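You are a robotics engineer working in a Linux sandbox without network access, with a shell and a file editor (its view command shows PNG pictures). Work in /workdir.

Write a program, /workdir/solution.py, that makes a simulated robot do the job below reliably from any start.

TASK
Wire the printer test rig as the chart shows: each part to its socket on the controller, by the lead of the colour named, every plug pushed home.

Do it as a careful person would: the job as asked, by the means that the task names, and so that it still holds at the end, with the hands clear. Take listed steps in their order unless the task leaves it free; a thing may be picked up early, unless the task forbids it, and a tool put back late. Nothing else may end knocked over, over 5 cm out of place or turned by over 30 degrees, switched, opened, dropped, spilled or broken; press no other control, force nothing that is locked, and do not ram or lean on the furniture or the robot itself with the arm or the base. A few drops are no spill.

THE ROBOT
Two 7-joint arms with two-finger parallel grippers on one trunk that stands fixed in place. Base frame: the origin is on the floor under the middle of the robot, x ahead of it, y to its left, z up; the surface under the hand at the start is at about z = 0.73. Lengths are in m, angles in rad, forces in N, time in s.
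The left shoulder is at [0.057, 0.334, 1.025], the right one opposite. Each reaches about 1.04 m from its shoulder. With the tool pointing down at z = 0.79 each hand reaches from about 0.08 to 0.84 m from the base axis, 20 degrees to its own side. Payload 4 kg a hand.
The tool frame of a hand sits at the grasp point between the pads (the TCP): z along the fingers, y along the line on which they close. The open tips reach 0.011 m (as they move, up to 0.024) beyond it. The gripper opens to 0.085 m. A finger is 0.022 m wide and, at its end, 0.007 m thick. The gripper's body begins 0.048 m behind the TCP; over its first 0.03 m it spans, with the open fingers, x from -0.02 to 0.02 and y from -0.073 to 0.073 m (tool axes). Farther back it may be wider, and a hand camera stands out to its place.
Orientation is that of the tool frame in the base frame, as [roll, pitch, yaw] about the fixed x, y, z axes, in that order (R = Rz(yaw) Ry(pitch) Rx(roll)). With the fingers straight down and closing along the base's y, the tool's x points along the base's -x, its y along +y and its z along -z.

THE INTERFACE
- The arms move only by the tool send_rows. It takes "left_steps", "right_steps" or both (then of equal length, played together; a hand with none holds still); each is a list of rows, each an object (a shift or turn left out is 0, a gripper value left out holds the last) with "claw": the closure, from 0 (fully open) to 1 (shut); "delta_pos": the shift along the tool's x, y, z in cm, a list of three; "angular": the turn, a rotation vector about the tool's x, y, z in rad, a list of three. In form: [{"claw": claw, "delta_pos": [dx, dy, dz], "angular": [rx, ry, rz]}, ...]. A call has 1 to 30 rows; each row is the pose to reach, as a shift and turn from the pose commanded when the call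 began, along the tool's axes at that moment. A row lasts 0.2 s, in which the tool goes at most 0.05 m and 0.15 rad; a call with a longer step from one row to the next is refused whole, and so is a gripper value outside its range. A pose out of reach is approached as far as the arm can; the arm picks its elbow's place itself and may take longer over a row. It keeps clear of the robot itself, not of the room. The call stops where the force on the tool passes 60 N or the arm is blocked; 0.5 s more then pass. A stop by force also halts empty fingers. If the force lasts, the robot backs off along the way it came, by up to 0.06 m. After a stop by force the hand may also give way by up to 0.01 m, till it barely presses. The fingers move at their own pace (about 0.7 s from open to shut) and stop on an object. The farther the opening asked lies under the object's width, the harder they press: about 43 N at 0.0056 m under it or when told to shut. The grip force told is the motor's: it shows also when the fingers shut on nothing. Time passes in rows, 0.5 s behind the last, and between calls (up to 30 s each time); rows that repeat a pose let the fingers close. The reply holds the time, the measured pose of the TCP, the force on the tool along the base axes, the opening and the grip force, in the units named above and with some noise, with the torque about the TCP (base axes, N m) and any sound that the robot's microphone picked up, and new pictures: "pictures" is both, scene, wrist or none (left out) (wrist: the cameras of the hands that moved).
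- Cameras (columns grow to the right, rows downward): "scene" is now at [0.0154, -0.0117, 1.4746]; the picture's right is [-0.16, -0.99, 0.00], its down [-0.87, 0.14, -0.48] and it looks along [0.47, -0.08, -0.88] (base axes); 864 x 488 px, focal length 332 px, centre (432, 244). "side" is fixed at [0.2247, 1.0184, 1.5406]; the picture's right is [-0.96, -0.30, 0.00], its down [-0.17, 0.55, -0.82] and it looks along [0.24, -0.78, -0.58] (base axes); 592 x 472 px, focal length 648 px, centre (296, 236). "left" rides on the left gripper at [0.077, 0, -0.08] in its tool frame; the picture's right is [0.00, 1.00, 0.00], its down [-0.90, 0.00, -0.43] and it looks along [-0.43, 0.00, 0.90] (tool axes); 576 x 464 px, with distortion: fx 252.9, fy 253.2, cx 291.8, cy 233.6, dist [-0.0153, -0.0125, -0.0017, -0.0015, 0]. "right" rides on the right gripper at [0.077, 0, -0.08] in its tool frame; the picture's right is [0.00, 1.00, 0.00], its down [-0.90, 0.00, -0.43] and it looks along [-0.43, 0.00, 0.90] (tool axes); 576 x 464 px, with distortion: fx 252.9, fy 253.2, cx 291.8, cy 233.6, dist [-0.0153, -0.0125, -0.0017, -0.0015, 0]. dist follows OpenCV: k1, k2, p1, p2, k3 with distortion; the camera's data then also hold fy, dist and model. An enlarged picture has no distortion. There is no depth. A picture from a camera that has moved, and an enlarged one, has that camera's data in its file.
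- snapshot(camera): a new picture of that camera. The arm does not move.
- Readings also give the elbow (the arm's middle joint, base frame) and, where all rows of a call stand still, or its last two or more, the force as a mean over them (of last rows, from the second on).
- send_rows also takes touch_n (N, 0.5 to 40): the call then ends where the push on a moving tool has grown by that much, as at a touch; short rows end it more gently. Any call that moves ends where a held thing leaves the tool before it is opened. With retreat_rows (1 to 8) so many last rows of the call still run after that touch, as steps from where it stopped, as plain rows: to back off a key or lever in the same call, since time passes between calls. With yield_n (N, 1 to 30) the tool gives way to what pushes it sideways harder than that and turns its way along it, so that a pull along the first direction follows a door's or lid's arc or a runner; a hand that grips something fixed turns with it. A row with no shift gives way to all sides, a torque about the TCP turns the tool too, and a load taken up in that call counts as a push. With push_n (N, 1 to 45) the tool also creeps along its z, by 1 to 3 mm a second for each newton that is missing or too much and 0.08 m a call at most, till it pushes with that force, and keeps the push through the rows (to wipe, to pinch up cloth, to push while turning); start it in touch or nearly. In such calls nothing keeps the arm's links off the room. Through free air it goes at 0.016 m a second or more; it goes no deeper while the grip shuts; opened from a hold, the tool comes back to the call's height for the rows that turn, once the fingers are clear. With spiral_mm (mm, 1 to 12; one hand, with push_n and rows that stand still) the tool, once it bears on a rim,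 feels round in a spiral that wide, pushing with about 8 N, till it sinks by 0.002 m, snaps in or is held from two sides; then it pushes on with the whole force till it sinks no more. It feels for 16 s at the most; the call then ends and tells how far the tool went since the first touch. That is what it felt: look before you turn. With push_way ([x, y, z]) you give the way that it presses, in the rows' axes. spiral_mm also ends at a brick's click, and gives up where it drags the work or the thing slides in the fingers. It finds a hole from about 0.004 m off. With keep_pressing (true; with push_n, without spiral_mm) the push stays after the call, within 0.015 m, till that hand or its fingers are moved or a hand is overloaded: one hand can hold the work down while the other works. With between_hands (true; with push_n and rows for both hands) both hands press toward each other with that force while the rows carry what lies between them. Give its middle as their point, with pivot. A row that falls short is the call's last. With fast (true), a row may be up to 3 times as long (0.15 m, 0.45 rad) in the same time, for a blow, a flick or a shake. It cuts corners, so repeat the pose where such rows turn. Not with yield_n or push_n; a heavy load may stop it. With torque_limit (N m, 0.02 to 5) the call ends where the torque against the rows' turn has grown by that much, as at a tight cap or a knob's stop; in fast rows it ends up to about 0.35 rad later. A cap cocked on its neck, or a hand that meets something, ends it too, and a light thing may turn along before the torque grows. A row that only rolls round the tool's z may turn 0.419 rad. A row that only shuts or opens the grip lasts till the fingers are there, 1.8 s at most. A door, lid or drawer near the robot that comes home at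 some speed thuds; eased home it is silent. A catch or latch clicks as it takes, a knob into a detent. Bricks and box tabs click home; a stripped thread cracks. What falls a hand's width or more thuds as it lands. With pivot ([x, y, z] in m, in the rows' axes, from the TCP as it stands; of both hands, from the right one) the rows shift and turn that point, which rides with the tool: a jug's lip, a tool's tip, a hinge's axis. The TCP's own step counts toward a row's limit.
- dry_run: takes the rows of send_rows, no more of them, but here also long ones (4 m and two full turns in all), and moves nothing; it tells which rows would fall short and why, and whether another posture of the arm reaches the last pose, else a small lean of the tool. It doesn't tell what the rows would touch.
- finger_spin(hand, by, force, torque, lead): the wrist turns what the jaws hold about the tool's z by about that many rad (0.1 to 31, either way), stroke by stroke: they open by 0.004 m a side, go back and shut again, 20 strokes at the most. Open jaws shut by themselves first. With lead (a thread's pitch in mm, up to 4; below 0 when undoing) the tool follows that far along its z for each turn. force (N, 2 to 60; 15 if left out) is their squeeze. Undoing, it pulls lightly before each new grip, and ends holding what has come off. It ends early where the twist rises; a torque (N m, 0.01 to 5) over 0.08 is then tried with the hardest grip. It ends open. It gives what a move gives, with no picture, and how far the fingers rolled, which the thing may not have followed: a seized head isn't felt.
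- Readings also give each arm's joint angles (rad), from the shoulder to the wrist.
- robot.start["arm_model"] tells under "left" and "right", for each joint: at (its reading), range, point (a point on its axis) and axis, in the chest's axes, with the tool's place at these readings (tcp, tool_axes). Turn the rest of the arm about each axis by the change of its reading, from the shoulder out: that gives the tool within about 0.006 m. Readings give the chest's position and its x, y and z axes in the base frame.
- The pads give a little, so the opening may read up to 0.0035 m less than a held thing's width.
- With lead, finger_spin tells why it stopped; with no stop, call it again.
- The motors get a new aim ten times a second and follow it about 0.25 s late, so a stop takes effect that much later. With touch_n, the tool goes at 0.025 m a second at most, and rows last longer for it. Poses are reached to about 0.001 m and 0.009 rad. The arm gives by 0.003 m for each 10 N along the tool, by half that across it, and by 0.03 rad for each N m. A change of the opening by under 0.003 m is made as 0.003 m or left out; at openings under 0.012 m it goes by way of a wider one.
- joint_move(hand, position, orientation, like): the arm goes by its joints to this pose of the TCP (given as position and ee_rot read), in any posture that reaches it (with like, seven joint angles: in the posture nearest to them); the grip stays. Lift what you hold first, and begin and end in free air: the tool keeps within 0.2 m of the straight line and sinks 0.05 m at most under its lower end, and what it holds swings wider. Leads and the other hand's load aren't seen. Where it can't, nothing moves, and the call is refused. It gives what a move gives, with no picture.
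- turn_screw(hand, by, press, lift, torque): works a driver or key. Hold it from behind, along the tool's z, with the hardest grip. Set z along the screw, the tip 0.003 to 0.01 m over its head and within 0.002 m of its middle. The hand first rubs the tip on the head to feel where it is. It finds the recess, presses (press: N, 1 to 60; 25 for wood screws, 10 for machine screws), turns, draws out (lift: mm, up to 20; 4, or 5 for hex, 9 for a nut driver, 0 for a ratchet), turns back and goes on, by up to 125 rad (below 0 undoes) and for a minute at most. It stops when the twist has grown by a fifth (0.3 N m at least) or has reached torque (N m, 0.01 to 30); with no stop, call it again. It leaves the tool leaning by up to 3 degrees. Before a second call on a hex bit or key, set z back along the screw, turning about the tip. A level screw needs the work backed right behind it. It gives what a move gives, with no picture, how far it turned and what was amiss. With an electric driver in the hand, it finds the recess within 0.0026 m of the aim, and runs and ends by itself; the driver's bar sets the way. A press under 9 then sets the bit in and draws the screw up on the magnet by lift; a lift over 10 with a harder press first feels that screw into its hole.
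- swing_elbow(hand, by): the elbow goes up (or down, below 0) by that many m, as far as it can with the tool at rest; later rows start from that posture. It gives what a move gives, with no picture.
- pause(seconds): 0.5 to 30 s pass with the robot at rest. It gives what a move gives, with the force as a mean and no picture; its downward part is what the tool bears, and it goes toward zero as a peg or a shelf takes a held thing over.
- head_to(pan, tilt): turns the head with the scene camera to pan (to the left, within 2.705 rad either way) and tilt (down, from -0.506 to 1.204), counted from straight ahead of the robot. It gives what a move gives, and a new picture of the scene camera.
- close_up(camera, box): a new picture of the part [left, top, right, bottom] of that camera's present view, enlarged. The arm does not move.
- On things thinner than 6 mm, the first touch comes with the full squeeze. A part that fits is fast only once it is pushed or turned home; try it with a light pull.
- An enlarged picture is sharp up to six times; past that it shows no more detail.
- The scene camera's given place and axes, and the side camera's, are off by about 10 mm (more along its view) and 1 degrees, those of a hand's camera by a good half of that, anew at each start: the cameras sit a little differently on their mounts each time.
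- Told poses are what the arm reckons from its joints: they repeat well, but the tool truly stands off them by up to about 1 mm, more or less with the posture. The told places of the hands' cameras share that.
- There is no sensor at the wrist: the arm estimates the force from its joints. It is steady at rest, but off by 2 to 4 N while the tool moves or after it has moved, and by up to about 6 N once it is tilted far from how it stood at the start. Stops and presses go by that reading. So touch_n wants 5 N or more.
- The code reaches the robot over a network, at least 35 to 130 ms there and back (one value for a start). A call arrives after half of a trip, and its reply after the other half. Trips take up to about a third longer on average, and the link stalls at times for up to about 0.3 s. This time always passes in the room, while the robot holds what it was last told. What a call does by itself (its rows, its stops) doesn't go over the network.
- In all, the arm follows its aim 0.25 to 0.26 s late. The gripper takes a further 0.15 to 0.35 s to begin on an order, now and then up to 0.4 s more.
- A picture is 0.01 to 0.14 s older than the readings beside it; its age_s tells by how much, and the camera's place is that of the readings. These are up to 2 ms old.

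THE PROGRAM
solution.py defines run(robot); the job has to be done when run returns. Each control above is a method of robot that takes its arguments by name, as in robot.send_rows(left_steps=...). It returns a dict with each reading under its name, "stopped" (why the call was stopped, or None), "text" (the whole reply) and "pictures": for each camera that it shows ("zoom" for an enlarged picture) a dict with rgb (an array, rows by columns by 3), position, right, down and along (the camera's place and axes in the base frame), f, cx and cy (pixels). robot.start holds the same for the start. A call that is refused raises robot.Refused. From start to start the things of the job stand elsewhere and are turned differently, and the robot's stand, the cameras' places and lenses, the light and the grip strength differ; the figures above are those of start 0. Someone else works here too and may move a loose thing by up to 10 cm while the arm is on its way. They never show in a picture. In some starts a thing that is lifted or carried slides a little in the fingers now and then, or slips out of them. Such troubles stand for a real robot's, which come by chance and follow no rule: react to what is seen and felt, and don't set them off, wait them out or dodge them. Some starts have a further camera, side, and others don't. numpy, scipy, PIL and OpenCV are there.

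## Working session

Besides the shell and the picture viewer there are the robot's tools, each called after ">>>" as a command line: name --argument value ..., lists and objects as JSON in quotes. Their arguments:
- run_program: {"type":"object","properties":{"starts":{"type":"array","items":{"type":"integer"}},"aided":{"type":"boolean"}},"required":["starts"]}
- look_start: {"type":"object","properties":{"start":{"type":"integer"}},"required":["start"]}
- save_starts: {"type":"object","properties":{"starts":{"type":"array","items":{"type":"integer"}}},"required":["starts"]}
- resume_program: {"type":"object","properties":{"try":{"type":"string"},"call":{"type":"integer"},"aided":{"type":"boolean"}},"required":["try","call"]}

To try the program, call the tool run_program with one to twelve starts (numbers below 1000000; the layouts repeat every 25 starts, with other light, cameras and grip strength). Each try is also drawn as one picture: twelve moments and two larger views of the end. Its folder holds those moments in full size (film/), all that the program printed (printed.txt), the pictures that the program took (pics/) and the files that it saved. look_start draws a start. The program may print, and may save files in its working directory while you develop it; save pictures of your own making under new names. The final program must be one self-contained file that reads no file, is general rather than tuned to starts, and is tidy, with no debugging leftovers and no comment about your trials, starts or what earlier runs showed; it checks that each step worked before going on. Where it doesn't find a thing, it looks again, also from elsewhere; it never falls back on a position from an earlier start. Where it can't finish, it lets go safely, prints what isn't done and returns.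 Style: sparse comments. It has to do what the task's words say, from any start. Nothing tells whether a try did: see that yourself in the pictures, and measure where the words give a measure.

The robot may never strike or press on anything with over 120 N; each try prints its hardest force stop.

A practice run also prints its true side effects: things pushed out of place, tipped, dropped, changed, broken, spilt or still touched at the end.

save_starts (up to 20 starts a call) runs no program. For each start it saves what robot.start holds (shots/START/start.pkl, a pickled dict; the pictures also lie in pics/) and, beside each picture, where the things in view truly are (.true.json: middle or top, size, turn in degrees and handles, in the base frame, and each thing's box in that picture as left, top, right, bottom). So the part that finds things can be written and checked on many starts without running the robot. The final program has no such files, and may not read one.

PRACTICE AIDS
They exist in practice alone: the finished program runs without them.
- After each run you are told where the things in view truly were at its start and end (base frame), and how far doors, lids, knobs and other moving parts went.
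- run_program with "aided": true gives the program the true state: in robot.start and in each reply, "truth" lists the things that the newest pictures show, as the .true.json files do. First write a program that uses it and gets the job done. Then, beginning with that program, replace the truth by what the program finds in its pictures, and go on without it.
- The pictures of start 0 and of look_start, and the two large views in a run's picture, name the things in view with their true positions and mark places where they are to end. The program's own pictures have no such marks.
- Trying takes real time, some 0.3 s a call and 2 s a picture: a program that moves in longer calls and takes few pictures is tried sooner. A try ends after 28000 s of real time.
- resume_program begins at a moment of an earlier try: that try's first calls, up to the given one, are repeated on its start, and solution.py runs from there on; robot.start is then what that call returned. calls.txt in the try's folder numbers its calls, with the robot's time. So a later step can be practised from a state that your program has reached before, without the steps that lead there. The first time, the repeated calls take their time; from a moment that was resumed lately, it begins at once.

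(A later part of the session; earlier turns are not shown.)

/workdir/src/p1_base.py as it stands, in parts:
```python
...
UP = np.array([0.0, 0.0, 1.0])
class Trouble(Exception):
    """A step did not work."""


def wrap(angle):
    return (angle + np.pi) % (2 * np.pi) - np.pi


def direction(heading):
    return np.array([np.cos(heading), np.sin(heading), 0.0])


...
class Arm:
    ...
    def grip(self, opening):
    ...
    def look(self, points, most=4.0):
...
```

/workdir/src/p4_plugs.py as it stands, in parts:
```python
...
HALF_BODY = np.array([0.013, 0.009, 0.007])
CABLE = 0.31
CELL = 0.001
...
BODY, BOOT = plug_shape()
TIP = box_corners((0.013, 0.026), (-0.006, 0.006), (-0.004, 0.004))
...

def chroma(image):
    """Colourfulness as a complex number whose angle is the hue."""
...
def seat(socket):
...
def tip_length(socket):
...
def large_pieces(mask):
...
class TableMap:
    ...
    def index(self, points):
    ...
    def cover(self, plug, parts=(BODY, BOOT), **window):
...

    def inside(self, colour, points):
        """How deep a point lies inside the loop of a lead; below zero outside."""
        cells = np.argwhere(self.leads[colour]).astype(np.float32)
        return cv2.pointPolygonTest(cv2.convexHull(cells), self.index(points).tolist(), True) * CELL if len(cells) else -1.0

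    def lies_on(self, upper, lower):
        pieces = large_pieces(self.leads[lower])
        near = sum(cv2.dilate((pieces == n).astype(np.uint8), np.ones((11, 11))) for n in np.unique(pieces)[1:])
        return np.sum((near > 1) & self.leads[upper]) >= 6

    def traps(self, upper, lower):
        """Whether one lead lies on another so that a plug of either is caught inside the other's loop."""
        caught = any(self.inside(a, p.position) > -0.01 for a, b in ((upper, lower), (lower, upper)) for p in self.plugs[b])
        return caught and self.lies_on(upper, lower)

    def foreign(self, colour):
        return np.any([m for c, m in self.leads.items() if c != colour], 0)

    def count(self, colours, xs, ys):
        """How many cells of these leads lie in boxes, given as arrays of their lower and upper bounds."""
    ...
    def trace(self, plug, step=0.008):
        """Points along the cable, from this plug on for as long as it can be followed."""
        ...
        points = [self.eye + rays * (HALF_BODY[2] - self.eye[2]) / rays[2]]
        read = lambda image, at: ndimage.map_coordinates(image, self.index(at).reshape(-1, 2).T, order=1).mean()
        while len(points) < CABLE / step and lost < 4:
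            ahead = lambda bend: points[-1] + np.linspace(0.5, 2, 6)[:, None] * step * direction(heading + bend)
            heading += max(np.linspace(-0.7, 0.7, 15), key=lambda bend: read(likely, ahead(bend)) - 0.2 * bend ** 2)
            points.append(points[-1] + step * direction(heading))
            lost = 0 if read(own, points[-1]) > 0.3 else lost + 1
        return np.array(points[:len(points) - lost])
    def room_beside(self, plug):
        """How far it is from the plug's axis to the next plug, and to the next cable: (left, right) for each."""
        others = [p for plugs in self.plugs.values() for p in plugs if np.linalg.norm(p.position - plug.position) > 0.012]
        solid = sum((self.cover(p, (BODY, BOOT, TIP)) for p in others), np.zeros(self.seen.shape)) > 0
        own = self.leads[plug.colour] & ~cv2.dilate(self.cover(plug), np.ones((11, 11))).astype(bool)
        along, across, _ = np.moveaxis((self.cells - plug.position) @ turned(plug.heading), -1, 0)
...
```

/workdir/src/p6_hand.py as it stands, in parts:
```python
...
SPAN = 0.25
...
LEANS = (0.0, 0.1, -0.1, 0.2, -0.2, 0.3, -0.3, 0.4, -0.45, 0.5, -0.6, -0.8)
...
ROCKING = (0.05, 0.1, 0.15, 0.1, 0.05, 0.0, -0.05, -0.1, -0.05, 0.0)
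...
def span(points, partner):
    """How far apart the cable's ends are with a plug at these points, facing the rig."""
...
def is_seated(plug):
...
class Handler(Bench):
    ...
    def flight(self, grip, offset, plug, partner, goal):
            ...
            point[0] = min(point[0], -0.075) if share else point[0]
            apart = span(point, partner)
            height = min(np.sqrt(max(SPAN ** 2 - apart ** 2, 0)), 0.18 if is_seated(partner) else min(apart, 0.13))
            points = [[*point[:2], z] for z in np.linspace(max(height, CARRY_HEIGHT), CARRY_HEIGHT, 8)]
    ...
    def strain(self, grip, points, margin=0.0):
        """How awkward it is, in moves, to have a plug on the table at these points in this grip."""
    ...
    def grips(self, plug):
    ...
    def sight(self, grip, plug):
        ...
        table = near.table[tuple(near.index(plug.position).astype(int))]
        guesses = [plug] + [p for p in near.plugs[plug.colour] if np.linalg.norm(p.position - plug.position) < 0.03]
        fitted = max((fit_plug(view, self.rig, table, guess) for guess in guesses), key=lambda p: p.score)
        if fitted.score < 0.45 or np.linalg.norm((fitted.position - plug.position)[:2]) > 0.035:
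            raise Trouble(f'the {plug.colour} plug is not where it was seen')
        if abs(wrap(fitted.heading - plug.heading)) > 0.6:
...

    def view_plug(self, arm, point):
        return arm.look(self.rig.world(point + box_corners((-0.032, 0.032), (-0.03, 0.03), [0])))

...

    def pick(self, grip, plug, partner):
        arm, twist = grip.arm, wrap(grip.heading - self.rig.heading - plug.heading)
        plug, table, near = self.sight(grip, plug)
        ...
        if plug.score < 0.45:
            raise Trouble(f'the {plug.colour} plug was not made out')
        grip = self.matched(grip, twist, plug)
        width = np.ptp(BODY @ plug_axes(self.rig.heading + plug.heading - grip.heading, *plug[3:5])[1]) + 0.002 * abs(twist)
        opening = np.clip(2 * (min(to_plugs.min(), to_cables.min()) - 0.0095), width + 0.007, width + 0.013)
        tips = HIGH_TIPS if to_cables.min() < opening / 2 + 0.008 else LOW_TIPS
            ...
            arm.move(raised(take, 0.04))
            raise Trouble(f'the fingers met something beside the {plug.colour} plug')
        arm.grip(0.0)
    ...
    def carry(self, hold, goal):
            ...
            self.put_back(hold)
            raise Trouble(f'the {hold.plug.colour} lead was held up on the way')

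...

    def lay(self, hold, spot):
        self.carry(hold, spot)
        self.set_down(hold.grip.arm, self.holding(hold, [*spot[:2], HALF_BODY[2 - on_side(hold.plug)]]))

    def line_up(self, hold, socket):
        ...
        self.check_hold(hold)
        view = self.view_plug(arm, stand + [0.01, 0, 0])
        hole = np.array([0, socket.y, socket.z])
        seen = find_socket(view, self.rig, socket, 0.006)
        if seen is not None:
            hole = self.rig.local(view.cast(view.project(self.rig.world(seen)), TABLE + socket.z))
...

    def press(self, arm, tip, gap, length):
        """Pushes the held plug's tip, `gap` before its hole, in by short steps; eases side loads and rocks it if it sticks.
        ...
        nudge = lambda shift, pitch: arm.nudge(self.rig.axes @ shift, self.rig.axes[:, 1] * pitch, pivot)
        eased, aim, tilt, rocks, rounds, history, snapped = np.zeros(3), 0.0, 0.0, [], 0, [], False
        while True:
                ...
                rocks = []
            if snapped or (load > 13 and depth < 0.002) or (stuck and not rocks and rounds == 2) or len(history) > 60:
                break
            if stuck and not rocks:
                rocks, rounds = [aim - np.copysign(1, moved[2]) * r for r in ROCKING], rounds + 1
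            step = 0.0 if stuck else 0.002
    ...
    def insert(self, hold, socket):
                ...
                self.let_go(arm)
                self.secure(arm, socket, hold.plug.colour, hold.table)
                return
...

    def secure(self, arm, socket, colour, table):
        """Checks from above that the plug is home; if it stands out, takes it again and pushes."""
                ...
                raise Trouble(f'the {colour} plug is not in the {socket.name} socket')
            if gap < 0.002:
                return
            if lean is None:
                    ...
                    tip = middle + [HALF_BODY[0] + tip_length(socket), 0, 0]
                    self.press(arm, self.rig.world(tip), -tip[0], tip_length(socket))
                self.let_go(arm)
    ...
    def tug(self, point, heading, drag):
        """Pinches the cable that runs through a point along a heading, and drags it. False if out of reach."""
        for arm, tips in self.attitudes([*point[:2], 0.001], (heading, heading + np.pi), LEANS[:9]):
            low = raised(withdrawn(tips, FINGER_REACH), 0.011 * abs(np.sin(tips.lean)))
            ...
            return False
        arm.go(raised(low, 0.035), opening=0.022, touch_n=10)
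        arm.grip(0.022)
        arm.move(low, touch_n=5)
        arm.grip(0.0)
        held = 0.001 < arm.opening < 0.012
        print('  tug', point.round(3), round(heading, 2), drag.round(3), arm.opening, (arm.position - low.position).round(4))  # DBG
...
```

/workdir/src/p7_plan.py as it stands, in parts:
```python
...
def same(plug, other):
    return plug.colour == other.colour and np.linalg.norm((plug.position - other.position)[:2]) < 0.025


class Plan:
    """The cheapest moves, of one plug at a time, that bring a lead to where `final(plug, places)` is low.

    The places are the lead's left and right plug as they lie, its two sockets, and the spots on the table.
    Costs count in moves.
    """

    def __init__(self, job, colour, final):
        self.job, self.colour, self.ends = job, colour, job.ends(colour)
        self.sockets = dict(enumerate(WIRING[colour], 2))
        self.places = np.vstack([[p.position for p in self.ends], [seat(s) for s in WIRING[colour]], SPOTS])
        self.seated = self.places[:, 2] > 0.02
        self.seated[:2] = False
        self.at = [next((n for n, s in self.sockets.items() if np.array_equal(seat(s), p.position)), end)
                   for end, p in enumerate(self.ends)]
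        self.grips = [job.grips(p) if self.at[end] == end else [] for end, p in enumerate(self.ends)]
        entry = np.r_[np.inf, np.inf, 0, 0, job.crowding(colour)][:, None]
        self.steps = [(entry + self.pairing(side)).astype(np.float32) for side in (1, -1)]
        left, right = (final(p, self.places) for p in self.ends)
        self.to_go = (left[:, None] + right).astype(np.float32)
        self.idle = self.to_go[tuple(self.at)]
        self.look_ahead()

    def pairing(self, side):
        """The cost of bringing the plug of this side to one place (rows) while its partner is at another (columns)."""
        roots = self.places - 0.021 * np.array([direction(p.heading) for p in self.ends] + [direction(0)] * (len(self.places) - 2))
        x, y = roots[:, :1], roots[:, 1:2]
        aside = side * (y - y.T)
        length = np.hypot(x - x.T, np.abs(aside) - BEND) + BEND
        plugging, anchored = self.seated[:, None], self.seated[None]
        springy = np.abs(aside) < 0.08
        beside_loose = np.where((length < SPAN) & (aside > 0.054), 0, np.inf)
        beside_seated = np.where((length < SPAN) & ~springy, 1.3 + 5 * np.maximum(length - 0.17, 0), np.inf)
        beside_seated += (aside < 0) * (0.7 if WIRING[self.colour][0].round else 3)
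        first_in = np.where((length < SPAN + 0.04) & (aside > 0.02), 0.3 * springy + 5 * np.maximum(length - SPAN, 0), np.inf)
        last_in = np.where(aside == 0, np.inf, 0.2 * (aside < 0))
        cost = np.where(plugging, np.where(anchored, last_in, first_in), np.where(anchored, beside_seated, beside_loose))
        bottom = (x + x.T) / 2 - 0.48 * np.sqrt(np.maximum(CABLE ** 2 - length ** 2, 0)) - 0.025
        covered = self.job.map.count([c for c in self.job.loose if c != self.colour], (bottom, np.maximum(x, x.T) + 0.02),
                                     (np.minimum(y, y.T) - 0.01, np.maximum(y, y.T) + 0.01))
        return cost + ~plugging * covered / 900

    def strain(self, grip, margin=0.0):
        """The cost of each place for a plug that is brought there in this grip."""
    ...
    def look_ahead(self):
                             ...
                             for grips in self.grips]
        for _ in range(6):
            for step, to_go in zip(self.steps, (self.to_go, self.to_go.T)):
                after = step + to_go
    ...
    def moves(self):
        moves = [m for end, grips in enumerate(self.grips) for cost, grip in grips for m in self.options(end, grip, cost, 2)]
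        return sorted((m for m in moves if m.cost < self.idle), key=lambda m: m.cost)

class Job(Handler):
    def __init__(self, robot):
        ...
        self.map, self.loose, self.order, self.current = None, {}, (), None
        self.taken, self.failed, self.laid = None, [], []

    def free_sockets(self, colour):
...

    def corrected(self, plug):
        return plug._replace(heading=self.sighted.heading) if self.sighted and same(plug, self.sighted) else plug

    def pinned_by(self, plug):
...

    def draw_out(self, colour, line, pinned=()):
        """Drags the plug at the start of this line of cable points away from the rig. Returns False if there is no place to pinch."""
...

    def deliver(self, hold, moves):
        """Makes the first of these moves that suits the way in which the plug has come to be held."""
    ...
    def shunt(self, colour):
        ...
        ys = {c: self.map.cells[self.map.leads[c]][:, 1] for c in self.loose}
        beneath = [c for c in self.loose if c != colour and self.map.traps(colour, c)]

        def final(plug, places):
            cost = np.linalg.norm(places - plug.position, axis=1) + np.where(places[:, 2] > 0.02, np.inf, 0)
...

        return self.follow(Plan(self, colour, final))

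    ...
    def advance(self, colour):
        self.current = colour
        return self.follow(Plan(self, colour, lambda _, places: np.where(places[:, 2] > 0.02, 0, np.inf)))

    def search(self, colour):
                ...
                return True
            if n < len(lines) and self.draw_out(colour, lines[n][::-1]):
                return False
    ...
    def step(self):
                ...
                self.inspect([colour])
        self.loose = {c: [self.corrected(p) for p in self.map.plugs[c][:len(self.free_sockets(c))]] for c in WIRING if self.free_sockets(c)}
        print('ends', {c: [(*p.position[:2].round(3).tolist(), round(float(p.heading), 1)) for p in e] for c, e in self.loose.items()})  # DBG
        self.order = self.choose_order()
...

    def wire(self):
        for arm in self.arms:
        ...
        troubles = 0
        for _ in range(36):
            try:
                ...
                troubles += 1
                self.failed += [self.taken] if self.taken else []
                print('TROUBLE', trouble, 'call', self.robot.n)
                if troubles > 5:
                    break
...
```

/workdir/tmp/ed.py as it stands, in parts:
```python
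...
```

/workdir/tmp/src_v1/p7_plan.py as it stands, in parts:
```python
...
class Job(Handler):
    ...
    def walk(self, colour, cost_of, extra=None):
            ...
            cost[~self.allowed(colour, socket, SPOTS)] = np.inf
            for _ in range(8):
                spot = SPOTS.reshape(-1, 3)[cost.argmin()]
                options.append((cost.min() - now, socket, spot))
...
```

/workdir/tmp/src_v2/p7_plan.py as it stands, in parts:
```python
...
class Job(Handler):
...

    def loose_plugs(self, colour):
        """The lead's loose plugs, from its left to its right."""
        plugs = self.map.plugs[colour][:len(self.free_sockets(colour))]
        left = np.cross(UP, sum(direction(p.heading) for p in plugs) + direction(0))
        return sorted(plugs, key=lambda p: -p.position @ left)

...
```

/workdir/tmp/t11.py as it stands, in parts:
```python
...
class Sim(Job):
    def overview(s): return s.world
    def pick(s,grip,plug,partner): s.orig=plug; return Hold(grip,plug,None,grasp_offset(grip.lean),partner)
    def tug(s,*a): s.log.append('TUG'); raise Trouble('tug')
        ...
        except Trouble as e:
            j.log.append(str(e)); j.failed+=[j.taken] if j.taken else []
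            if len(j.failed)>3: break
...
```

```bash
cd /workdir && python3 - <<'E'
import glob,re,collections,numpy as np
d=collections.defaultdict(list)
for f in glob.glob('runs/01[78]*/out.txt'):
    for m in re.finditer(r'gap (.*?) (-?\d+\.\d) (-?\d+\.\d) (\d\.\d+)',open(f).read()): d[m[1]].append(float(m[2]))
for k,v in d.items(): print(k.ljust(16),np.round(np.mean(v),2),sorted(v))
E
grep -h 'press True' runs/01[78]*/out.txt | awk '{print $(NF-12), $(NF-11), $(NF-10),$(NF-9)}' | head -0; grep -h 'press True' runs/01[78]*/out.txt | sed -e 's/\[.*//' | awk '{print $(NF-2),$(NF-1),$NF}' | tr '\n' ';' | cut -c1-1800
```

```text
controller X     -0.26 [-1.1, -0.7, -0.7, -0.7, -0.7, -0.7, -0.1, 0.3, 0.3, 0.4, 0.8]
X motor          -0.36 [-0.8, -0.7, -0.7, -0.6, -0.5, -0.5, -0.5, -0.4, -0.3, -0.1, 1.1]
Y motor          -0.36 [-0.6, -0.6, -0.6, -0.5, -0.5, -0.5, -0.4, -0.3, -0.3, 0.7]
controller Y     -0.27 [-0.8, -0.8, -0.7, -0.5, -0.4, -0.4, -0.1, 0.2, 0.3, 0.5]
controller FAN   -0.25 [-1.3, -1.2, -1.2, -0.2, -0.1, -0.1, 0.2, 0.4, 0.4, 0.6]
fan              -1.15 [-1.6, -1.6, -1.4, -1.3, -1.3, -1.2, -1.2, -0.7, -0.7, -0.5]
controller FEED  0.06 [-0.6, -0.6, -0.1, -0.1, -0.0, 0.1, 0.3, 0.4, 0.5, 0.7]
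feed motor       0.01 [-0.8, -0.6, -0.3, -0.1, 0.0, 0.1, 0.3, 0.4, 0.5, 0.6]
Z motor          -0.06 [-0.4, -0.4, -0.3, -0.3, -0.2, -0.2, -0.2, -0.0, -0.0, 1.4]
controller Z     0.02 [-0.6, -0.5, -0.4, -0.3, -0.2, -0.1, 0.5, 0.5, 0.5, 0.8]
controller HEAT  -0.14 [-0.4, -0.4, -0.3, -0.3, -0.3, -0.2, 0.0, 0.2, 0.4]
heater           0.46 [-0.8, -0.8, 0.2, 0.2, 0.3, 0.3, 0.9, 1.8, 2.0]
8.4/13 9.1/15 13.2/14;6.4/16 7.0/19 10.0/19;8.1/14 8.2/17 12.2/15;9.2/27 9.3/29 13.2/26;6.2/25 6.3/27 10.4/24;6.7/15 7.2/16 10.9/13;10.1/21 10.1/23 13.9/22;7.6/11 8.6/13 12.3/12;7.8/9 8.4/12 12.7/8;9.5/17 9.5/18 12.8/17;11.2/16 11.8/19 16.1/15;8.7/14 9.6/16 13.6/12;5.3/9 5.7/11 9.0/11;6.5/14 7.4/17 10.9/13;7.9/8 9.4/11 12.1/12;8.1/7 8.8/11 12.5/9;8.2/12 8.8/15 12.9/14;9.6/19 9.7/22 14.0/17;5.6/12 6.1/15 10.1/11;5.6/9 6.7/11 10.0/9;11.4/18 11.5/21 15.9/17;9.4/16 9.4/18 13.2/18;8.7/16 8.8/18 12.0/19;9.4/18 9.5/21 13.9/19;8.5/23 8.6/24 12.7/22;6.2/15 6.5/17 10.9/15;9.3/10 9.9/12 13.8/11;11.3/17 11.3/19 12.8/20;8.8/13 9.2/17 14.0/14;9.5/14 9.6/16 14.0/13;5.4/8 6.0/11 10.0/8;5.9/11 6.2/12 10.6/11;8.0/10 8.3/12 12.7/8;9.1/14 12.5/12 13.8/10;9.6/14 9.6/16 13.8/14;6.8/17 6.8/20 10.9/19;9.4/14 9.5/16 13.7/15;9.1/18 9.2/21 13.3/17;5.4/22 5.8/25 9.9/22;6.1/14 6.7/17 10.2/13;8.4/20 8.8/21 13.1/20;8.8/11 9.4/12 13.1/10;10.3/15 10.3/17 14.6/16;7.8/15 8.5/17 12.5/14;4.9/20 5.1/22 9.3/19;8.9/19 8.9/20 13.8/18;13.9/21 15.6/21 19.1/19;8.6/14 8.7/17 13.5/16;8.8/18 11.2/19 14.0/17;9.2/18 9.3/21 14.0/19;8.6/18 8.6/21 13.5/20;4.9/19 5.3/21 9.3/18;6.2/23 6.6/26 10.4/24;9.0/17 9.1/19 13.7/18;9.0/11 9.7/14 13.5/9;8.7/18 8.7/20 13.7/19;8.7/8 9.1/10 13.0/11;6.4/15 6.7/19 10.8/14;6.5/21 6.9/22 10.9/23;10.3/10 10.5/11 13.5/10;9.7/17 9.8/20 13.8/18;6.0/19 6.2/21 10.4/18;5.8/18 6.4/21 10.3/16;9.0/12 11.9/12 13.8/12;9.1/24 9.1/27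 12.9/25;9.1/16 9.1/19 13.6/17;9.6/14 9.6/19 12.8/16;6.3/13 6.9/15 10.3/12;5.7/29 5.7/31 8.6/29;8.8/15 11.3/16 13.6/14;9.0/18 11.2/18 12.7/19;
```

```bash
cd /workdir && python3 tmp/sh.py 2 800 18_6:o188,o208,o244,o278 18_2:o521,o541,o577,o590; grep -h -o '[a-z ]*pop[a-z ]*' runs/*/out.txt | sort | uniq -c
```

```text
(no output)
```

View /workdir/tmp/a.png

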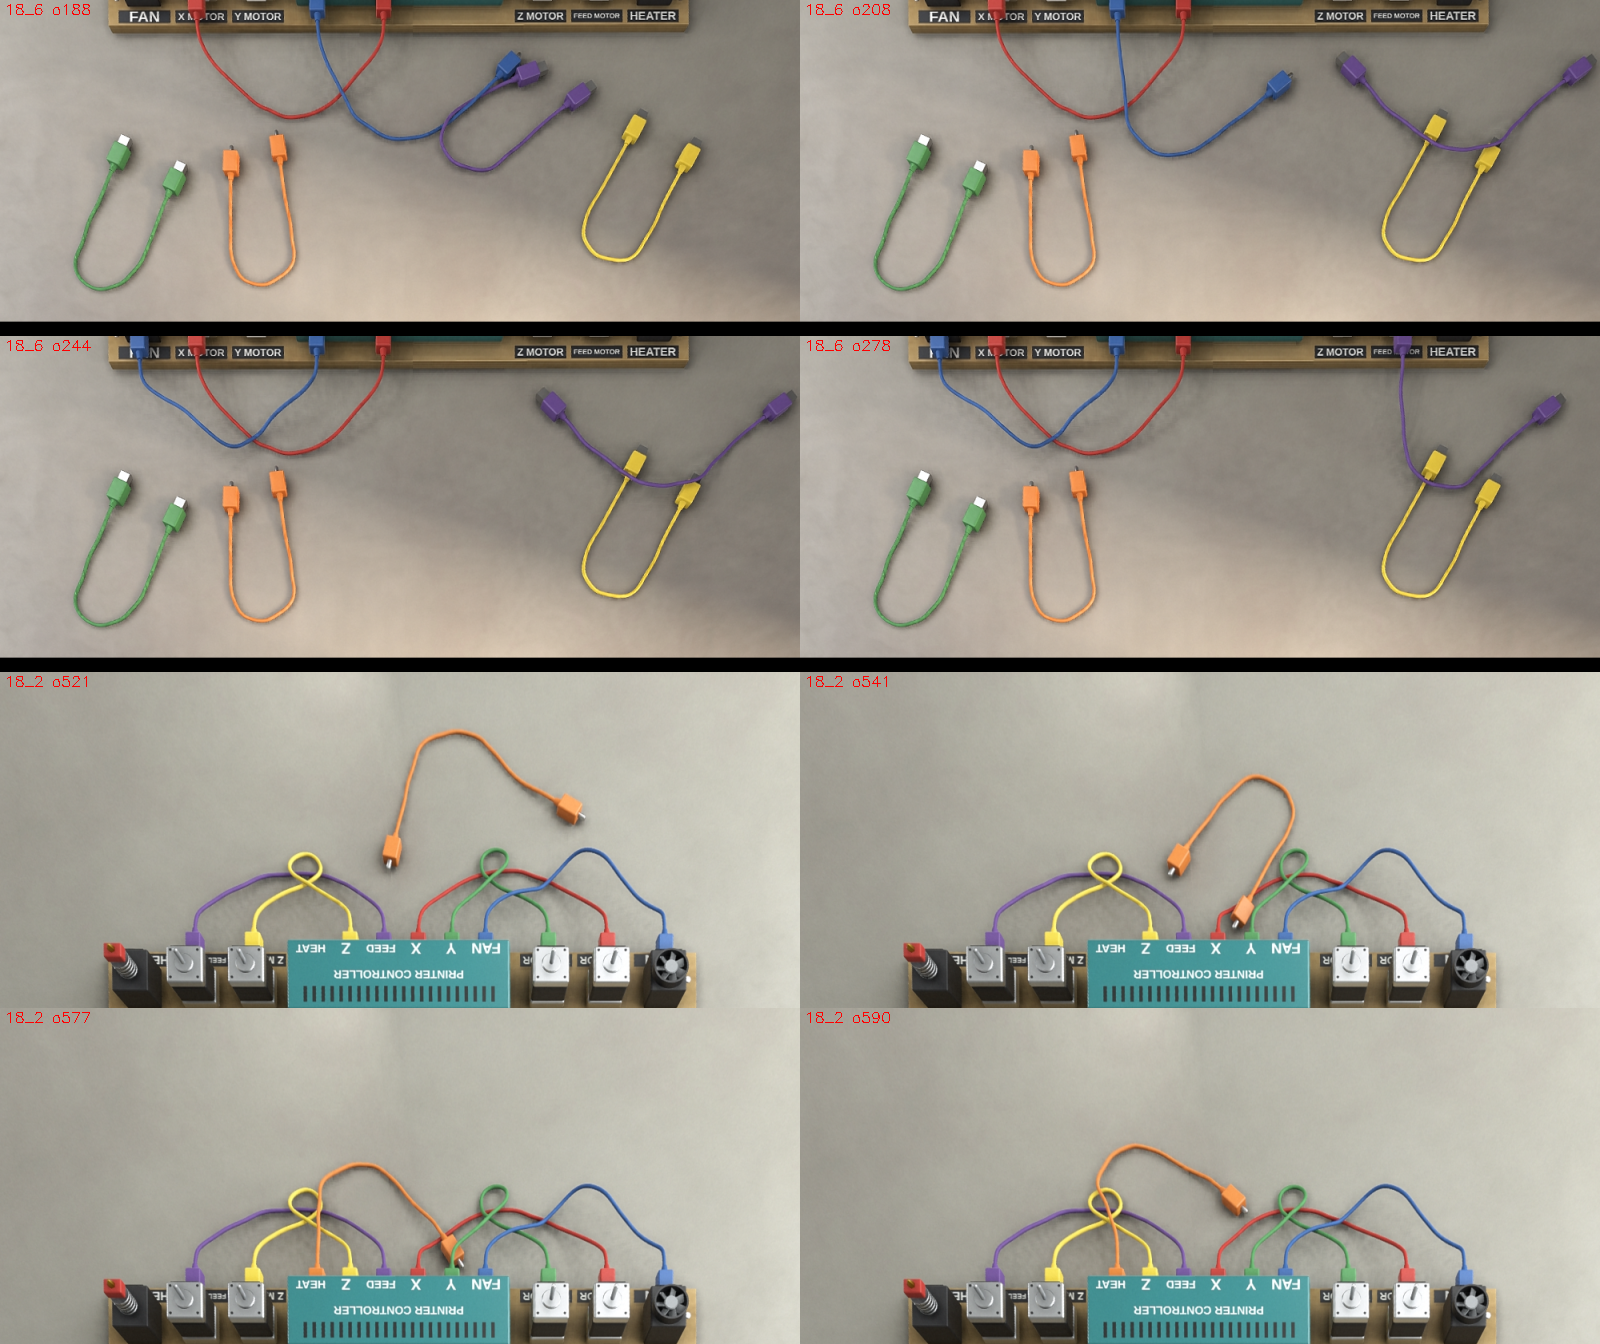

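```bash
cd /workdir && cp -r src tmp/src_v3 && cat > tmp/x.py <<'E'
import sys; sys.path.insert(0,'tmp')
from ed import *
sub('src/p1_base.py',[('''    """A step did not work."""
''','''    """A step did not work."""


class Hemmed(Trouble):
    """Something is in the way of a plug."""


class Missing(Trouble):
    """A plug is not where it was seen."""
''')])
between('src/p4_plugs.py','    def inside(self','    def traps(','''    def inside(self, colour, points):
        """How deep points lie inside the loop of a lead; below zero outside."""
        cells = np.argwhere(self.leads[colour]).astype(np.float32)
        loop = cv2.convexHull(cells if len(cells) else np.full((1, 2), -1e4, np.float32))
        return np.apply_along_axis(lambda at: cv2.pointPolygonTest(loop, at.tolist(), True), -1, self.index(points)) * CELL

    def bodies(self, plugs):
        return sum((self.cover(p, (BODY, BOOT, TIP)) for p in plugs), 0 * self.seen) > 0

    def lies_on(self, upper, lower):
        """Whether the cable of one lead breaks the line of another."""
        pieces = large_pieces(self.leads[lower])
        near = sum(cv2.dilate((pieces == n).astype(np.uint8), np.ones((11, 11))) for n in np.unique(pieces)[1:])
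        plugs = ndimage.binary_dilation(self.bodies(self.plugs[upper]), iterations=3)
        return np.sum((near > 1) & self.leads[upper] & ~plugs) >= 6

''')
sub('src/p4_plugs.py',[('''    def count(self, colours''','''    def beneath(self, colours):
        """The cells over which these leads may pass, if they are off the table."""
        cables = sum((self.leads[c] for c in colours), 0.0 * self.seen)
        shown = (self.eye + (self.cells - self.eye) * (HALF_BODY[2] - self.eye[2]) / (z - self.eye[2]) for z in np.arange(0.007, 0.03, 0.005))
        return sum(self.read(cables, at) for at in shown) > 0.5

    def read(self, image, points):
        at = self.index(points)
        return ndimage.map_coordinates(image, at.reshape(-1, 2).T, order=1).reshape(at.shape[:-1])

    def room(self, colour):
        """Each cell's distance from the other leads and from what is out of sight."""
        return ndimage.distance_transform_edt(self.seen & ~self.foreign(colour)) * CELL

    def count(self, colours'''),
('''        read = lambda image, at: ndimage.map_coordinates(image, self.index(at).reshape(-1, 2).T, order=1).mean()
''',''),
('key=lambda bend: read(likely, ahead(bend)) -','key=lambda bend: self.read(likely, ahead(bend)).mean() -'),
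('if read(own, points[-1])','if self.read(own, points[-1])'),
('''        others = [p for plugs in self.plugs.values() for p in plugs if np.linalg.norm(p.position - plug.position) > 0.012]
        solid = sum((self.cover(p, (BODY, BOOT, TIP)) for p in others), np.zeros(self.seen.shape)) > 0
''','''        solid = self.bodies(p for plugs in self.plugs.values() for p in plugs if apart(p, plug) > 0.012)
'''),
('''def chroma(image)''','''def apart(plug, other):
    return np.linalg.norm((plug.position - other.position)[:2])


def chroma(image)''')])
sub('src/p6_hand.py',[
('''if np.linalg.norm(p.position - plug.position) < 0.03]''','''if apart(p, plug) < 0.03]'''),
('''        if fitted.score < 0.45 or np.linalg.norm((fitted.position - plug.position)[:2]) > 0.035:
            raise Trouble(''','''        if fitted.score < 0.45 or apart(fitted, plug) > 0.035:
            raise Missing('''),
('''            apart = span(point, partner)
            height = min(np.sqrt(max(SPAN ** 2 - apart ** 2, 0)), 0.18 if is_seated(partner) else min(apart, 0.13))''',
'''            across = span(point, partner)
            height = min(np.sqrt(max(SPAN ** 2 - across ** 2, 0)), 0.18 if is_seated(partner) else min(across, 0.13))'''),
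('''    def view_plug(self, arm, point):
        return arm.look(self.rig.world(point + box_corners((-0.032, 0.032), (-0.03, 0.03), [0])))''',
'''    def view_plug(self, arm, point, *also):
        return arm.look(self.rig.world(np.vstack([point + box_corners((-0.032, 0.032), (-0.03, 0.03), [0]), *also])))'''),
('''        view = self.view_plug(arm, stand + [0.01, 0, 0])
        hole = np.array([0, socket.y, socket.z])
''','''        hole = np.array([0, socket.y, socket.z])
        view = self.view_plug(arm, stand + [0.004, 0, 0], hole + 0.015 * UP)
'''),
('''    def pick(self, grip, plug, partner):
''','''    def pick(self, grip, plug, partner, insist):
'''),
('''            raise Trouble(f'the {plug.colour} plug was not made out')
''','''            raise Trouble(f'the {plug.colour} plug was not made out')
        if not insist and (to_plugs.min() < 0.018 or to_cables.min() < 0.005):
            raise Hemmed(f'there is no room beside the {plug.colour} plug')
'''),
("raise Trouble(f'the fingers met","raise Hemmed(f'the fingers met"),
("raise Trouble(f'the {hold.plug.colour} lead was held","raise Hemmed(f'the {hold.plug.colour} lead was held"),
('''    def press(self, arm, tip, gap, length):''','''    def press(self, arm, tip, gap, length, rounds=2):'''),
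('''eased, aim, tilt, rocks, rounds, history, snapped = np.zeros(3), 0.0, 0.0, [], 0, [], False''','''eased, aim, tilt, rocks, history, snapped = np.zeros(3), 0.0, 0.0, [], [], False'''),
('(stuck and not rocks and rounds == 2)','(stuck and not rocks and not rounds)'),
('for r in ROCKING], rounds + 1','for r in ROCKING], rounds - 1'),
('''                self.secure(arm, socket, hold.plug.colour, hold.table)''','''                self.secure(arm, socket, hold.plug.colour, hold.table, snapped)'''),
('''    def secure(self, arm, socket, colour, table):''','''    def secure(self, arm, socket, colour, table, snapped=True):'''),
('''            if gap < 0.002:
''','''            if gap < (0.0024 if snapped or lean is None else 0.0015):
'''),
('''                    self.press(arm, self.rig.world(tip), -tip[0], tip_length(socket))''','''                    snapped |= self.press(arm, self.rig.world(tip), -tip[0], tip_length(socket), int(lean != 0.3))[0]'''),
('''(heading, heading + np.pi), LEANS[:9])''','''(heading, heading + np.pi), LEANS)'''),
('''opening=0.022, touch_n=10)
        arm.grip(0.022)''','''opening=0.024, touch_n=10)
        arm.grip(0.024)'''),
('held = 0.001 < arm.opening < 0.012','held = 0.001 < arm.opening < 0.02'),
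('''    def lay(self, hold, spot):
''','''    def lay(self, hold, spot):
        print('  lay', spot[:2].round(3))  # DBG
'''),
])
sub('src/p7_plan.py',[
('''np.linalg.norm((plug.position - other.position)[:2]) < 0.025''','apart(plug, other) < 0.025'),
])
between('src/p7_plan.py','class Plan:','    def strain(self, grip, margin','''class Plan:
    """The cheapest moves, of one plug at a time, that bring a lead to where the cost `final(plan)` is low.

    The places are the lead's left and right plug as they lie, its two sockets, and the spots on the table.
    A table of costs has a row for each place of one plug and a column for each of the other. Costs count in moves.
    """

    def __init__(self, job, colour, final):
        self.job, self.colour, self.ends = job, colour, job.ends(colour)
        self.sockets = dict(enumerate(WIRING[colour], 2))
        self.places = np.vstack([[p.position for p in self.ends], [seat(s) for s in WIRING[colour]], SPOTS])
        self.seated = np.isin(np.arange(len(self.places)), list(self.sockets))
        self.at = [next((n for n, s in self.sockets.items() if np.array_equal(seat(s), p.position)), end)
                   for end, p in enumerate(self.ends)]
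        self.grips = [job.grips(p) if self.at[end] == end else [] for end, p in enumerate(self.ends)]

        roots = self.places - 0.021 * np.array([direction(p.heading) for p in self.ends] + [direction(0)] * (len(self.places) - 2))
        x, y = roots[:, :1], roots[:, 1:2]
        self.length = np.hypot(x - x.T, np.abs(y - y.T) - BEND) + BEND
        sag = 0.48 * np.sqrt(np.maximum(CABLE ** 2 - self.length ** 2, 0))
        self.footprint = (((x + x.T) / 2 - sag - 0.025, np.maximum(x, x.T) + 0.025),
                          (np.minimum(y, y.T) - 0.01, np.maximum(y, y.T) + 0.01))

        disturbance = self.disturbance()
        self.steps = [(disturbance + self.pairing(side * (y - y.T))).astype(np.float32) for side in (1, -1)]
        self.to_go = final(self).astype(np.float32)
        self.idle = self.to_go[tuple(self.at)]
        self.look_ahead()

    def disturbance(self):
        """The cost of putting a plug or its cable among other leads, and of dragging its partner into them."""
        job, table = self.job, self.job.map
        entry = np.r_[np.inf, np.inf, 0, 0, job.crowding(self.colour)][:, None]
        covered = table.count([c for c in job.loose if c != self.colour], *self.footprint) / 900
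        snug = np.clip((0.07 - table.read(table.room(self.colour), self.places)) / 0.03, 0, 1) * ~self.seated
        return entry + ~self.seated[:, None] * covered + 12 * snug * np.maximum(self.length - 0.19, 0)

    def pairing(self, aside):
        """The cost, for the cable's length and spring, of bringing a plug so far out to its own side of its partner."""
        length, springy = self.length, np.abs(aside) < 0.08
        beside_loose = np.where((length < SPAN) & (aside > 0.054), 0, np.inf)
        beside_seated = np.where((length < SPAN) & ~springy, 4 + 5 * np.maximum(length - 0.17, 0), np.inf)
        beside_seated += (aside < 0) * (1 if WIRING[self.colour][0].round else 4)
        first_in = np.where((length < SPAN + 0.04) & (aside > 0.02), 0.3 * springy + 5 * np.maximum(length - SPAN, 0), np.inf)
        last_in = np.where(aside == 0, np.inf, 0.2 * (aside < 0))
        return np.where(self.seated[:, None], np.where(self.seated, last_in, first_in), np.where(self.seated, beside_seated, beside_loose))

    def covers(self, plug):
        (x0, x1), (y0, y1), (x, y, _) = *self.footprint, plug.position
        return (x0 < x) & (x < x1) & (y0 < y) & (y < y1)

''')
sub('src/p7_plan.py',[('for _ in range(6):\n            for step','for _ in range(8):\n            for step'),
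('''        return sorted((m for m in moves if m.cost < self.idle), key=lambda m: m.cost)''',
'''        hindrance = [0.8 * self.job.is_hemmed(p) + 0.8 * self.job.tries(p) for p in self.ends]
        return sorted((m for m in moves if m.cost < self.idle), key=lambda m: m.cost + hindrance[m.plug is self.ends[1]])'''),
('''        self.taken, self.failed, self.laid = None, [], []
''','''        self.taken, self.failed, self.hemmed, self.missing, self.laid, self.tugged = None, [], [], [], [], []
'''),
])
between('src/p7_plan.py','    def draw_out(','    def deliver(','''    def is_hemmed(self, plug):
        return any(same(plug, p) for p in self.hemmed) or bool(self.pinned_by(plug)) or self.map.room_beside(plug)[0].min() < 0.021

    def tries(self, plug):
        return sum(same(plug, p) for p in self.failed)

    def pulls_back(self, colour, line, pinned=()):
        """Ways to draw the start of this line of cable points away from the rig, as (point, heading, drag)."""
        room = self.map.room(colour)
        for n in range(3, min(len(line) - 2, 17)):
            point, along = line[n], (line[n + 2] - line[n - 2]) / np.linalg.norm(line[n + 2] - line[n - 2])
            if along[0] > 0.3:
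                break
            if point[0] < -0.06 and self.map.read(room, point) > 0.022 and all(self.map.inside(c, point) < -0.015 for c in pinned):
                way = along - [0.7, 0, 0]
                drag = way / np.linalg.norm(way) * (min(0.008 * n + 0.04, 0.11) if pinned else 0.05)
                yield from ((point, np.arctan2(along[1], along[0]), drag * share) for share in (1, 0.6))

    def pulls_ahead(self, plug):
        """The way to draw a plug forward by its tip, if there is room for that."""
        track = plug.position + np.array([[0.025], [0.045], [0.065]]) * direction(plug.heading)
        if track[:, 0].max() < -0.06 and self.map.read(self.map.room(plug.colour), track).min() > 0.021:
            yield track[0], plug.heading, track[2] - track[0]

    def tug_once(self, pulls):
        for point, heading, drag in pulls:
            if all(np.linalg.norm(point - earlier) > 0.012 for earlier in self.tugged):
                self.tugged.append(point)
                if self.tug(point, heading, drag):
                    return True
                self.tugged.pop()
        return False

    def loosen(self, plug):
        """Drags a plug clear of what hems it in, or else the plug beside it. Returns False if there is no place to pinch."""
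        beside = [p for plugs in self.loose.values() for p in plugs if 0 < apart(p, plug) < 0.05]
        return any(self.tug_once(self.pulls_back(p.colour, self.map.trace(p), self.pinned_by(p))) or self.tug_once(self.pulls_ahead(p))
                   for p in [plug] + beside)

    def crowding(self, colour):
        """A cost for each spot, for what lies on or near it and for having been tried for this lead before."""
        table = self.map
        cables = table.foreign(colour) | ~table.seen
        bows = table.beneath(c for c in WIRING if c != colour and len(self.free_sockets(c)) < 2)
        plugs = table.bodies(p for c, plugs in self.loose.items() if c != colour for p in plugs)
        cost = sum(0.3 * (np.linalg.norm(SPOTS - spot, axis=1) < 0.025) for c, spot in self.laid if c == colour)
        for cells, back, ahead, side, price in ((cables, 24, 28, 24, 2), (cables, 60, 36, 34, 0.15), (bows, 28, 28, 24, 8),
                                                (bows, 50, 38, 36, 0.5), (plugs, 40, 36, 32, 4), (plugs, 90, 45, 46, 0.2)):
            hit = cv2.dilate(cells.astype(np.float32), np.ones((back + ahead + 1, 2 * side + 1)), anchor=(side, back))
            cost = cost + price * table.read(hit, SPOTS)
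        return cost

    def follow(self, plan):
        """Makes the plan's first move, or frees the plug for it. Returns False if there is none."""
        partner = lambda plug: plan.ends[plug is plan.ends[0]]
        move = next((m for m in plan.moves()[:25] if self.can_take(m.grip, m.plug, partner(m.plug), m.goal)), None)
        if move is None:
            return False
        plug = self.taken = move.plug
        print(f'{plug.colour}: from {plug.position[:2].round(3)} to {move.socket.name if move.socket else move.goal[:2].round(3)} cost {move.cost:.2f} call {self.robot.n} order {"".join(c[0] for c in self.order)}')  # DBG
        hemmed, tries = self.is_hemmed(plug), self.tries(plug)
        if (tries % 2 == 0 if hemmed else tries % 3 == 2) and self.loosen(plug):
            self.failed.append(plug)
        else:
            hold = self.pick(move.grip, plug, partner(plug), insist=hemmed)
            self.deliver(hold, plan.options(plug is plan.ends[1], hold.grip, count=8))
            self.failed, self.hemmed = ([p for p in plugs if not same(p, plug)] for plugs in (self.failed, self.hemmed))
        self.missing = []
        return True

''')
between('src/p7_plan.py','        def final(plug, places):','        return self.follow(Plan(self, colour, final))','''        earlier = self.order[:self.order.index(colour)]

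        def final(plan):
            places, cost = plan.places, np.where(plan.seated, np.inf, 0)
            for n, other in enumerate(earlier):
                depth = under_arc(other, places)
                cost += (1.2 if n else 6) * (depth > 0.05) + 0.3 * (depth > 0) + 2 * (self.map.inside(other, places) > -0.005)
            for lower in beneath:
                side = np.sign(ys[colour].mean() - ys[lower].mean())
                cost += 4 * (side * places[:, 1] < np.max(side * ys[lower]) + 0.015)
            left, right = (cost + np.linalg.norm(places - p.position, axis=1) for p in plan.ends)
            return left[:, None] + right + sum(2 * plan.covers(p) for other in earlier for p in self.loose[other])

''')
sub('src/p7_plan.py',[
('''        beneath = [c for c in self.loose if c != colour and self.map.traps(colour, c)]

''','''        beneath = [c for c in self.loose if c != colour and self.map.traps(colour, c)]
'''),
('lambda _, places: np.where(places[:, 2] > 0.02, 0, np.inf)','lambda plan: np.where(np.outer(plan.seated, plan.seated), 0, np.inf)'),
('self.draw_out(colour, lines[n][::-1])','self.tug_once(self.pulls_back(colour, lines[n][::-1]))'),
('''        self.loose = {c: [self.corrected(p) for p in self.map.plugs[c][:len(self.free_sockets(c))]] for c in WIRING if self.free_sockets(c)}
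''','''        self.loose = {c: self.loose_plugs(c) for c in WIRING if self.free_sockets(c)}
'''),
('''    def corrected(self, plug):
        return plug._replace(heading=self.sighted.heading) if self.sighted and same(plug, self.sighted) else plug
''','''    def loose_plugs(self, colour):
        """The lead's plugs on the map, as far as the hand cameras have not told otherwise."""
        plugs = [p for p in self.map.plugs[colour] if not any(same(p, m) for m in self.missing)][:len(self.free_sockets(colour))]
        return [p._replace(heading=self.sighted.heading) if self.sighted and same(p, self.sighted) else p for p in plugs]
'''),
('''                self.failed += [self.taken] if self.taken else []
''','''                self.note(trouble)
'''),
('''    def wire(self):''','''    def note(self, trouble):
        if self.taken is None:
            return
        if isinstance(trouble, Hemmed) and not self.is_hemmed(self.taken):
            self.hemmed.append(self.taken)
        else:
            self.failed.append(self.taken)
        if isinstance(trouble, Missing):
            self.missing.append(self.taken)

    def wire(self):'''),
('range(36)','range(44)'),('troubles > 5','troubles > 7'),
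])
sub('tmp/t11.py',[('def pick(s,grip,plug,partner):','def pick(s,grip,plug,partner,insist):'),("j.failed+=[j.taken] if j.taken else []","j.note(e)")])
E
python3 tmp/x.py && tmp/build.sh && (timeout 550 python3 tmp/t11.py 1 2 3 9 10 > tmp/o1.txt 2>&1 & timeout 550 python3 tmp/t11.py 0 4 5 6 7 8 11 > tmp/o2.txt 2>&1; wait; cat tmp/o1.txt tmp/o2.txt)
```

```text
1 -3.2 20 11s oR-0.2>(190,195) oR-0.2>(210,270) rR-0.2>cX rR-0.2>Xm gR-0.1>Ym gR0>cY bL-0.1>cFAN bL-0.1>(90,-30) bR-0.3>fan pL0>feedm pL0>cFEED yL-0.2>cZ yL-0.1>Zm oR-0.45>(150,30) oR-0.45>(210,90) oL-0.45>(210,-105) oL-0.8>(210,-45) oL-0.3>cHEAT oL-0.45>(70,-285) oL0.1>heater
2 -3.1 20 11s oR-0.2>(190,180) oR-0.2>(190,240) rL-0.1>cX rR-0.1>Xm gR0>Ym gR0>cY bL-0.1>cFAN bL0>(90,-30) bR-0.3>fan pL0>feedm pL0>cFEED yL0>Zm yL0>cZ oR-0.45>(150,0) oR-0.6>(230,60) oL-0.2>(210,-180) oL-0.45>(210,-120) oL-0.2>(130,-285) oL-0.2>cHEAT oL0.1>heater
3 3.1 19 10s oR-0.1>(170,285) oR-0.2>(190,225) rL-0.2>cX rR0>Xm bL-0.1>cFAN bL-0.1>(90,-30) bR-0.3>fan pL-0.2>(90,-255) pL0>feedm pL-0.2>cFEED yL0>Zm yL0>cZ oR-0.45>(170,45) oR-0.3>(190,105) oL-0.3>cHEAT oL-0.45>(110,-285) oL0.1>heater gR0>Ym gR0>cY
9 -3.1 18 9s oR-0.45>(210,150) oR-0.3>(190,210) rL-0.3>cX rR-0.2>Xm gR-0.2>Ym gR-0.1>cY bL-0.1>cFAN bL-0.1>(90,-30) bR-0.3>fan pL0>feedm pL0>cFEED yL0>Zm yL0>cZ oR-0.45>(150,-30) oR-0.45>(190,30) oL-0.3>cHEAT oL-0.45>(90,-285) oL0.1>heater
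10 -3.1 23 13s oR0>(70,420) oR-0.1>(90,360) rR-0.2>Xm rL-0.3>cX gR-0.2>Ym gR-0.3>cY bL-0.1>cFAN bL-0.2>(90,-15) bR-0.3>fan pL0>feedm pL0>cFEED yL-0.2>Zm yL-0.1>cZ oR-0.3>(170,255) oR-0.2>(170,315) oR-0.6>(210,75) oR-0.6>(250,135) oL-0.8>(210,-105) oR-0.8>(210,-45) oL-0.45>(130,-270) oL-0.1>cHEAT oL-0.45>(70,-285) oL0.1>heater
0 0.0 16 9s oL0>(190,225) oL0>(210,165) rL0.1>cX rL0>Xm gL0>Ym gL0.1>cY bL0.1>cFAN bL0.2>fan pR0>feedm pR0.2>cFEED yR0>Zm yR0.1>cZ oL0>(190,-15) oL0>(210,45) oR0.1>cHEAT oR0.1>heater
4 -0.0 17 10s bL0>(150,-15) oL0>(190,255) oL0>(190,195) rL0.1>cX rL0>Xm gL0>Ym gL0>cY bL0>cFAN bL0>fan pR0>feedm pL0.1>cFEED yR0>Zm yR0.1>cZ oL0>(210,15) oL0>(210,75) oR0.1>cHEAT oR0.1>heater
5 0.0 17 11s oL0>(190,240) oL0>(190,165) rR0.1>cX rL0>Xm pR0>(150,-210) bL0.1>cFAN bL0.4>fan pR0>cFEED pR0>feedm yR0>Zm yR0>cZ oL0>(190,0) oL0>(190,60) oR0>cHEAT oR0.1>heater gL0>Ym gL0.1>cY
6 0.0 17 10s oL0>(190,150) oL0>(190,210) rR0.2>cX rL0>Xm bL0.1>cFAN TUG tug bL0.4>fan pR0>feedm pR0.1>cFEED yR0>Zm yR0.1>cZ oL0>(190,15) oL0>(190,75) oR0>cHEAT oR0.1>heater gL0>Ym gL0.1>cY
7 0.0 16 10s oL0>(190,225) oL0>(190,165) rR0>cX rL0>Xm bL0.1>cFAN bL0.3>fan pR0>feedm pR0>cFEED yR0>Zm yR0>cZ oL0>(190,30) oL0>(190,90) oR0>cHEAT oR0.1>heater gL0>Ym gL0.1>cY
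8 -0.0 17 10s oL0>(190,225) oL0>(190,165) rR0.1>cX rL0>Xm pR0>(170,-210) bR0.2>cFAN bL0.4>fan pR0>feedm pR0.1>cFEED yR0>Zm yR0>cZ oR0>(190,-15) oL0>(190,45) oR0>cHEAT oR0.1>heater gL0.1>Ym gL0.2>cY
11 -0.0 16 10s oL0>(190,240) oL0>(190,180) rR0.1>cX rL0>Xm gL0>Ym gL0.2>cY bL0.1>cFAN bL0.2>fan pR0>feedm pR0>cFEED yR0>Zm yR0>cZ oL0>(190,0) oL0>(210,60) oR0>cHEAT oR0.1>heater
```

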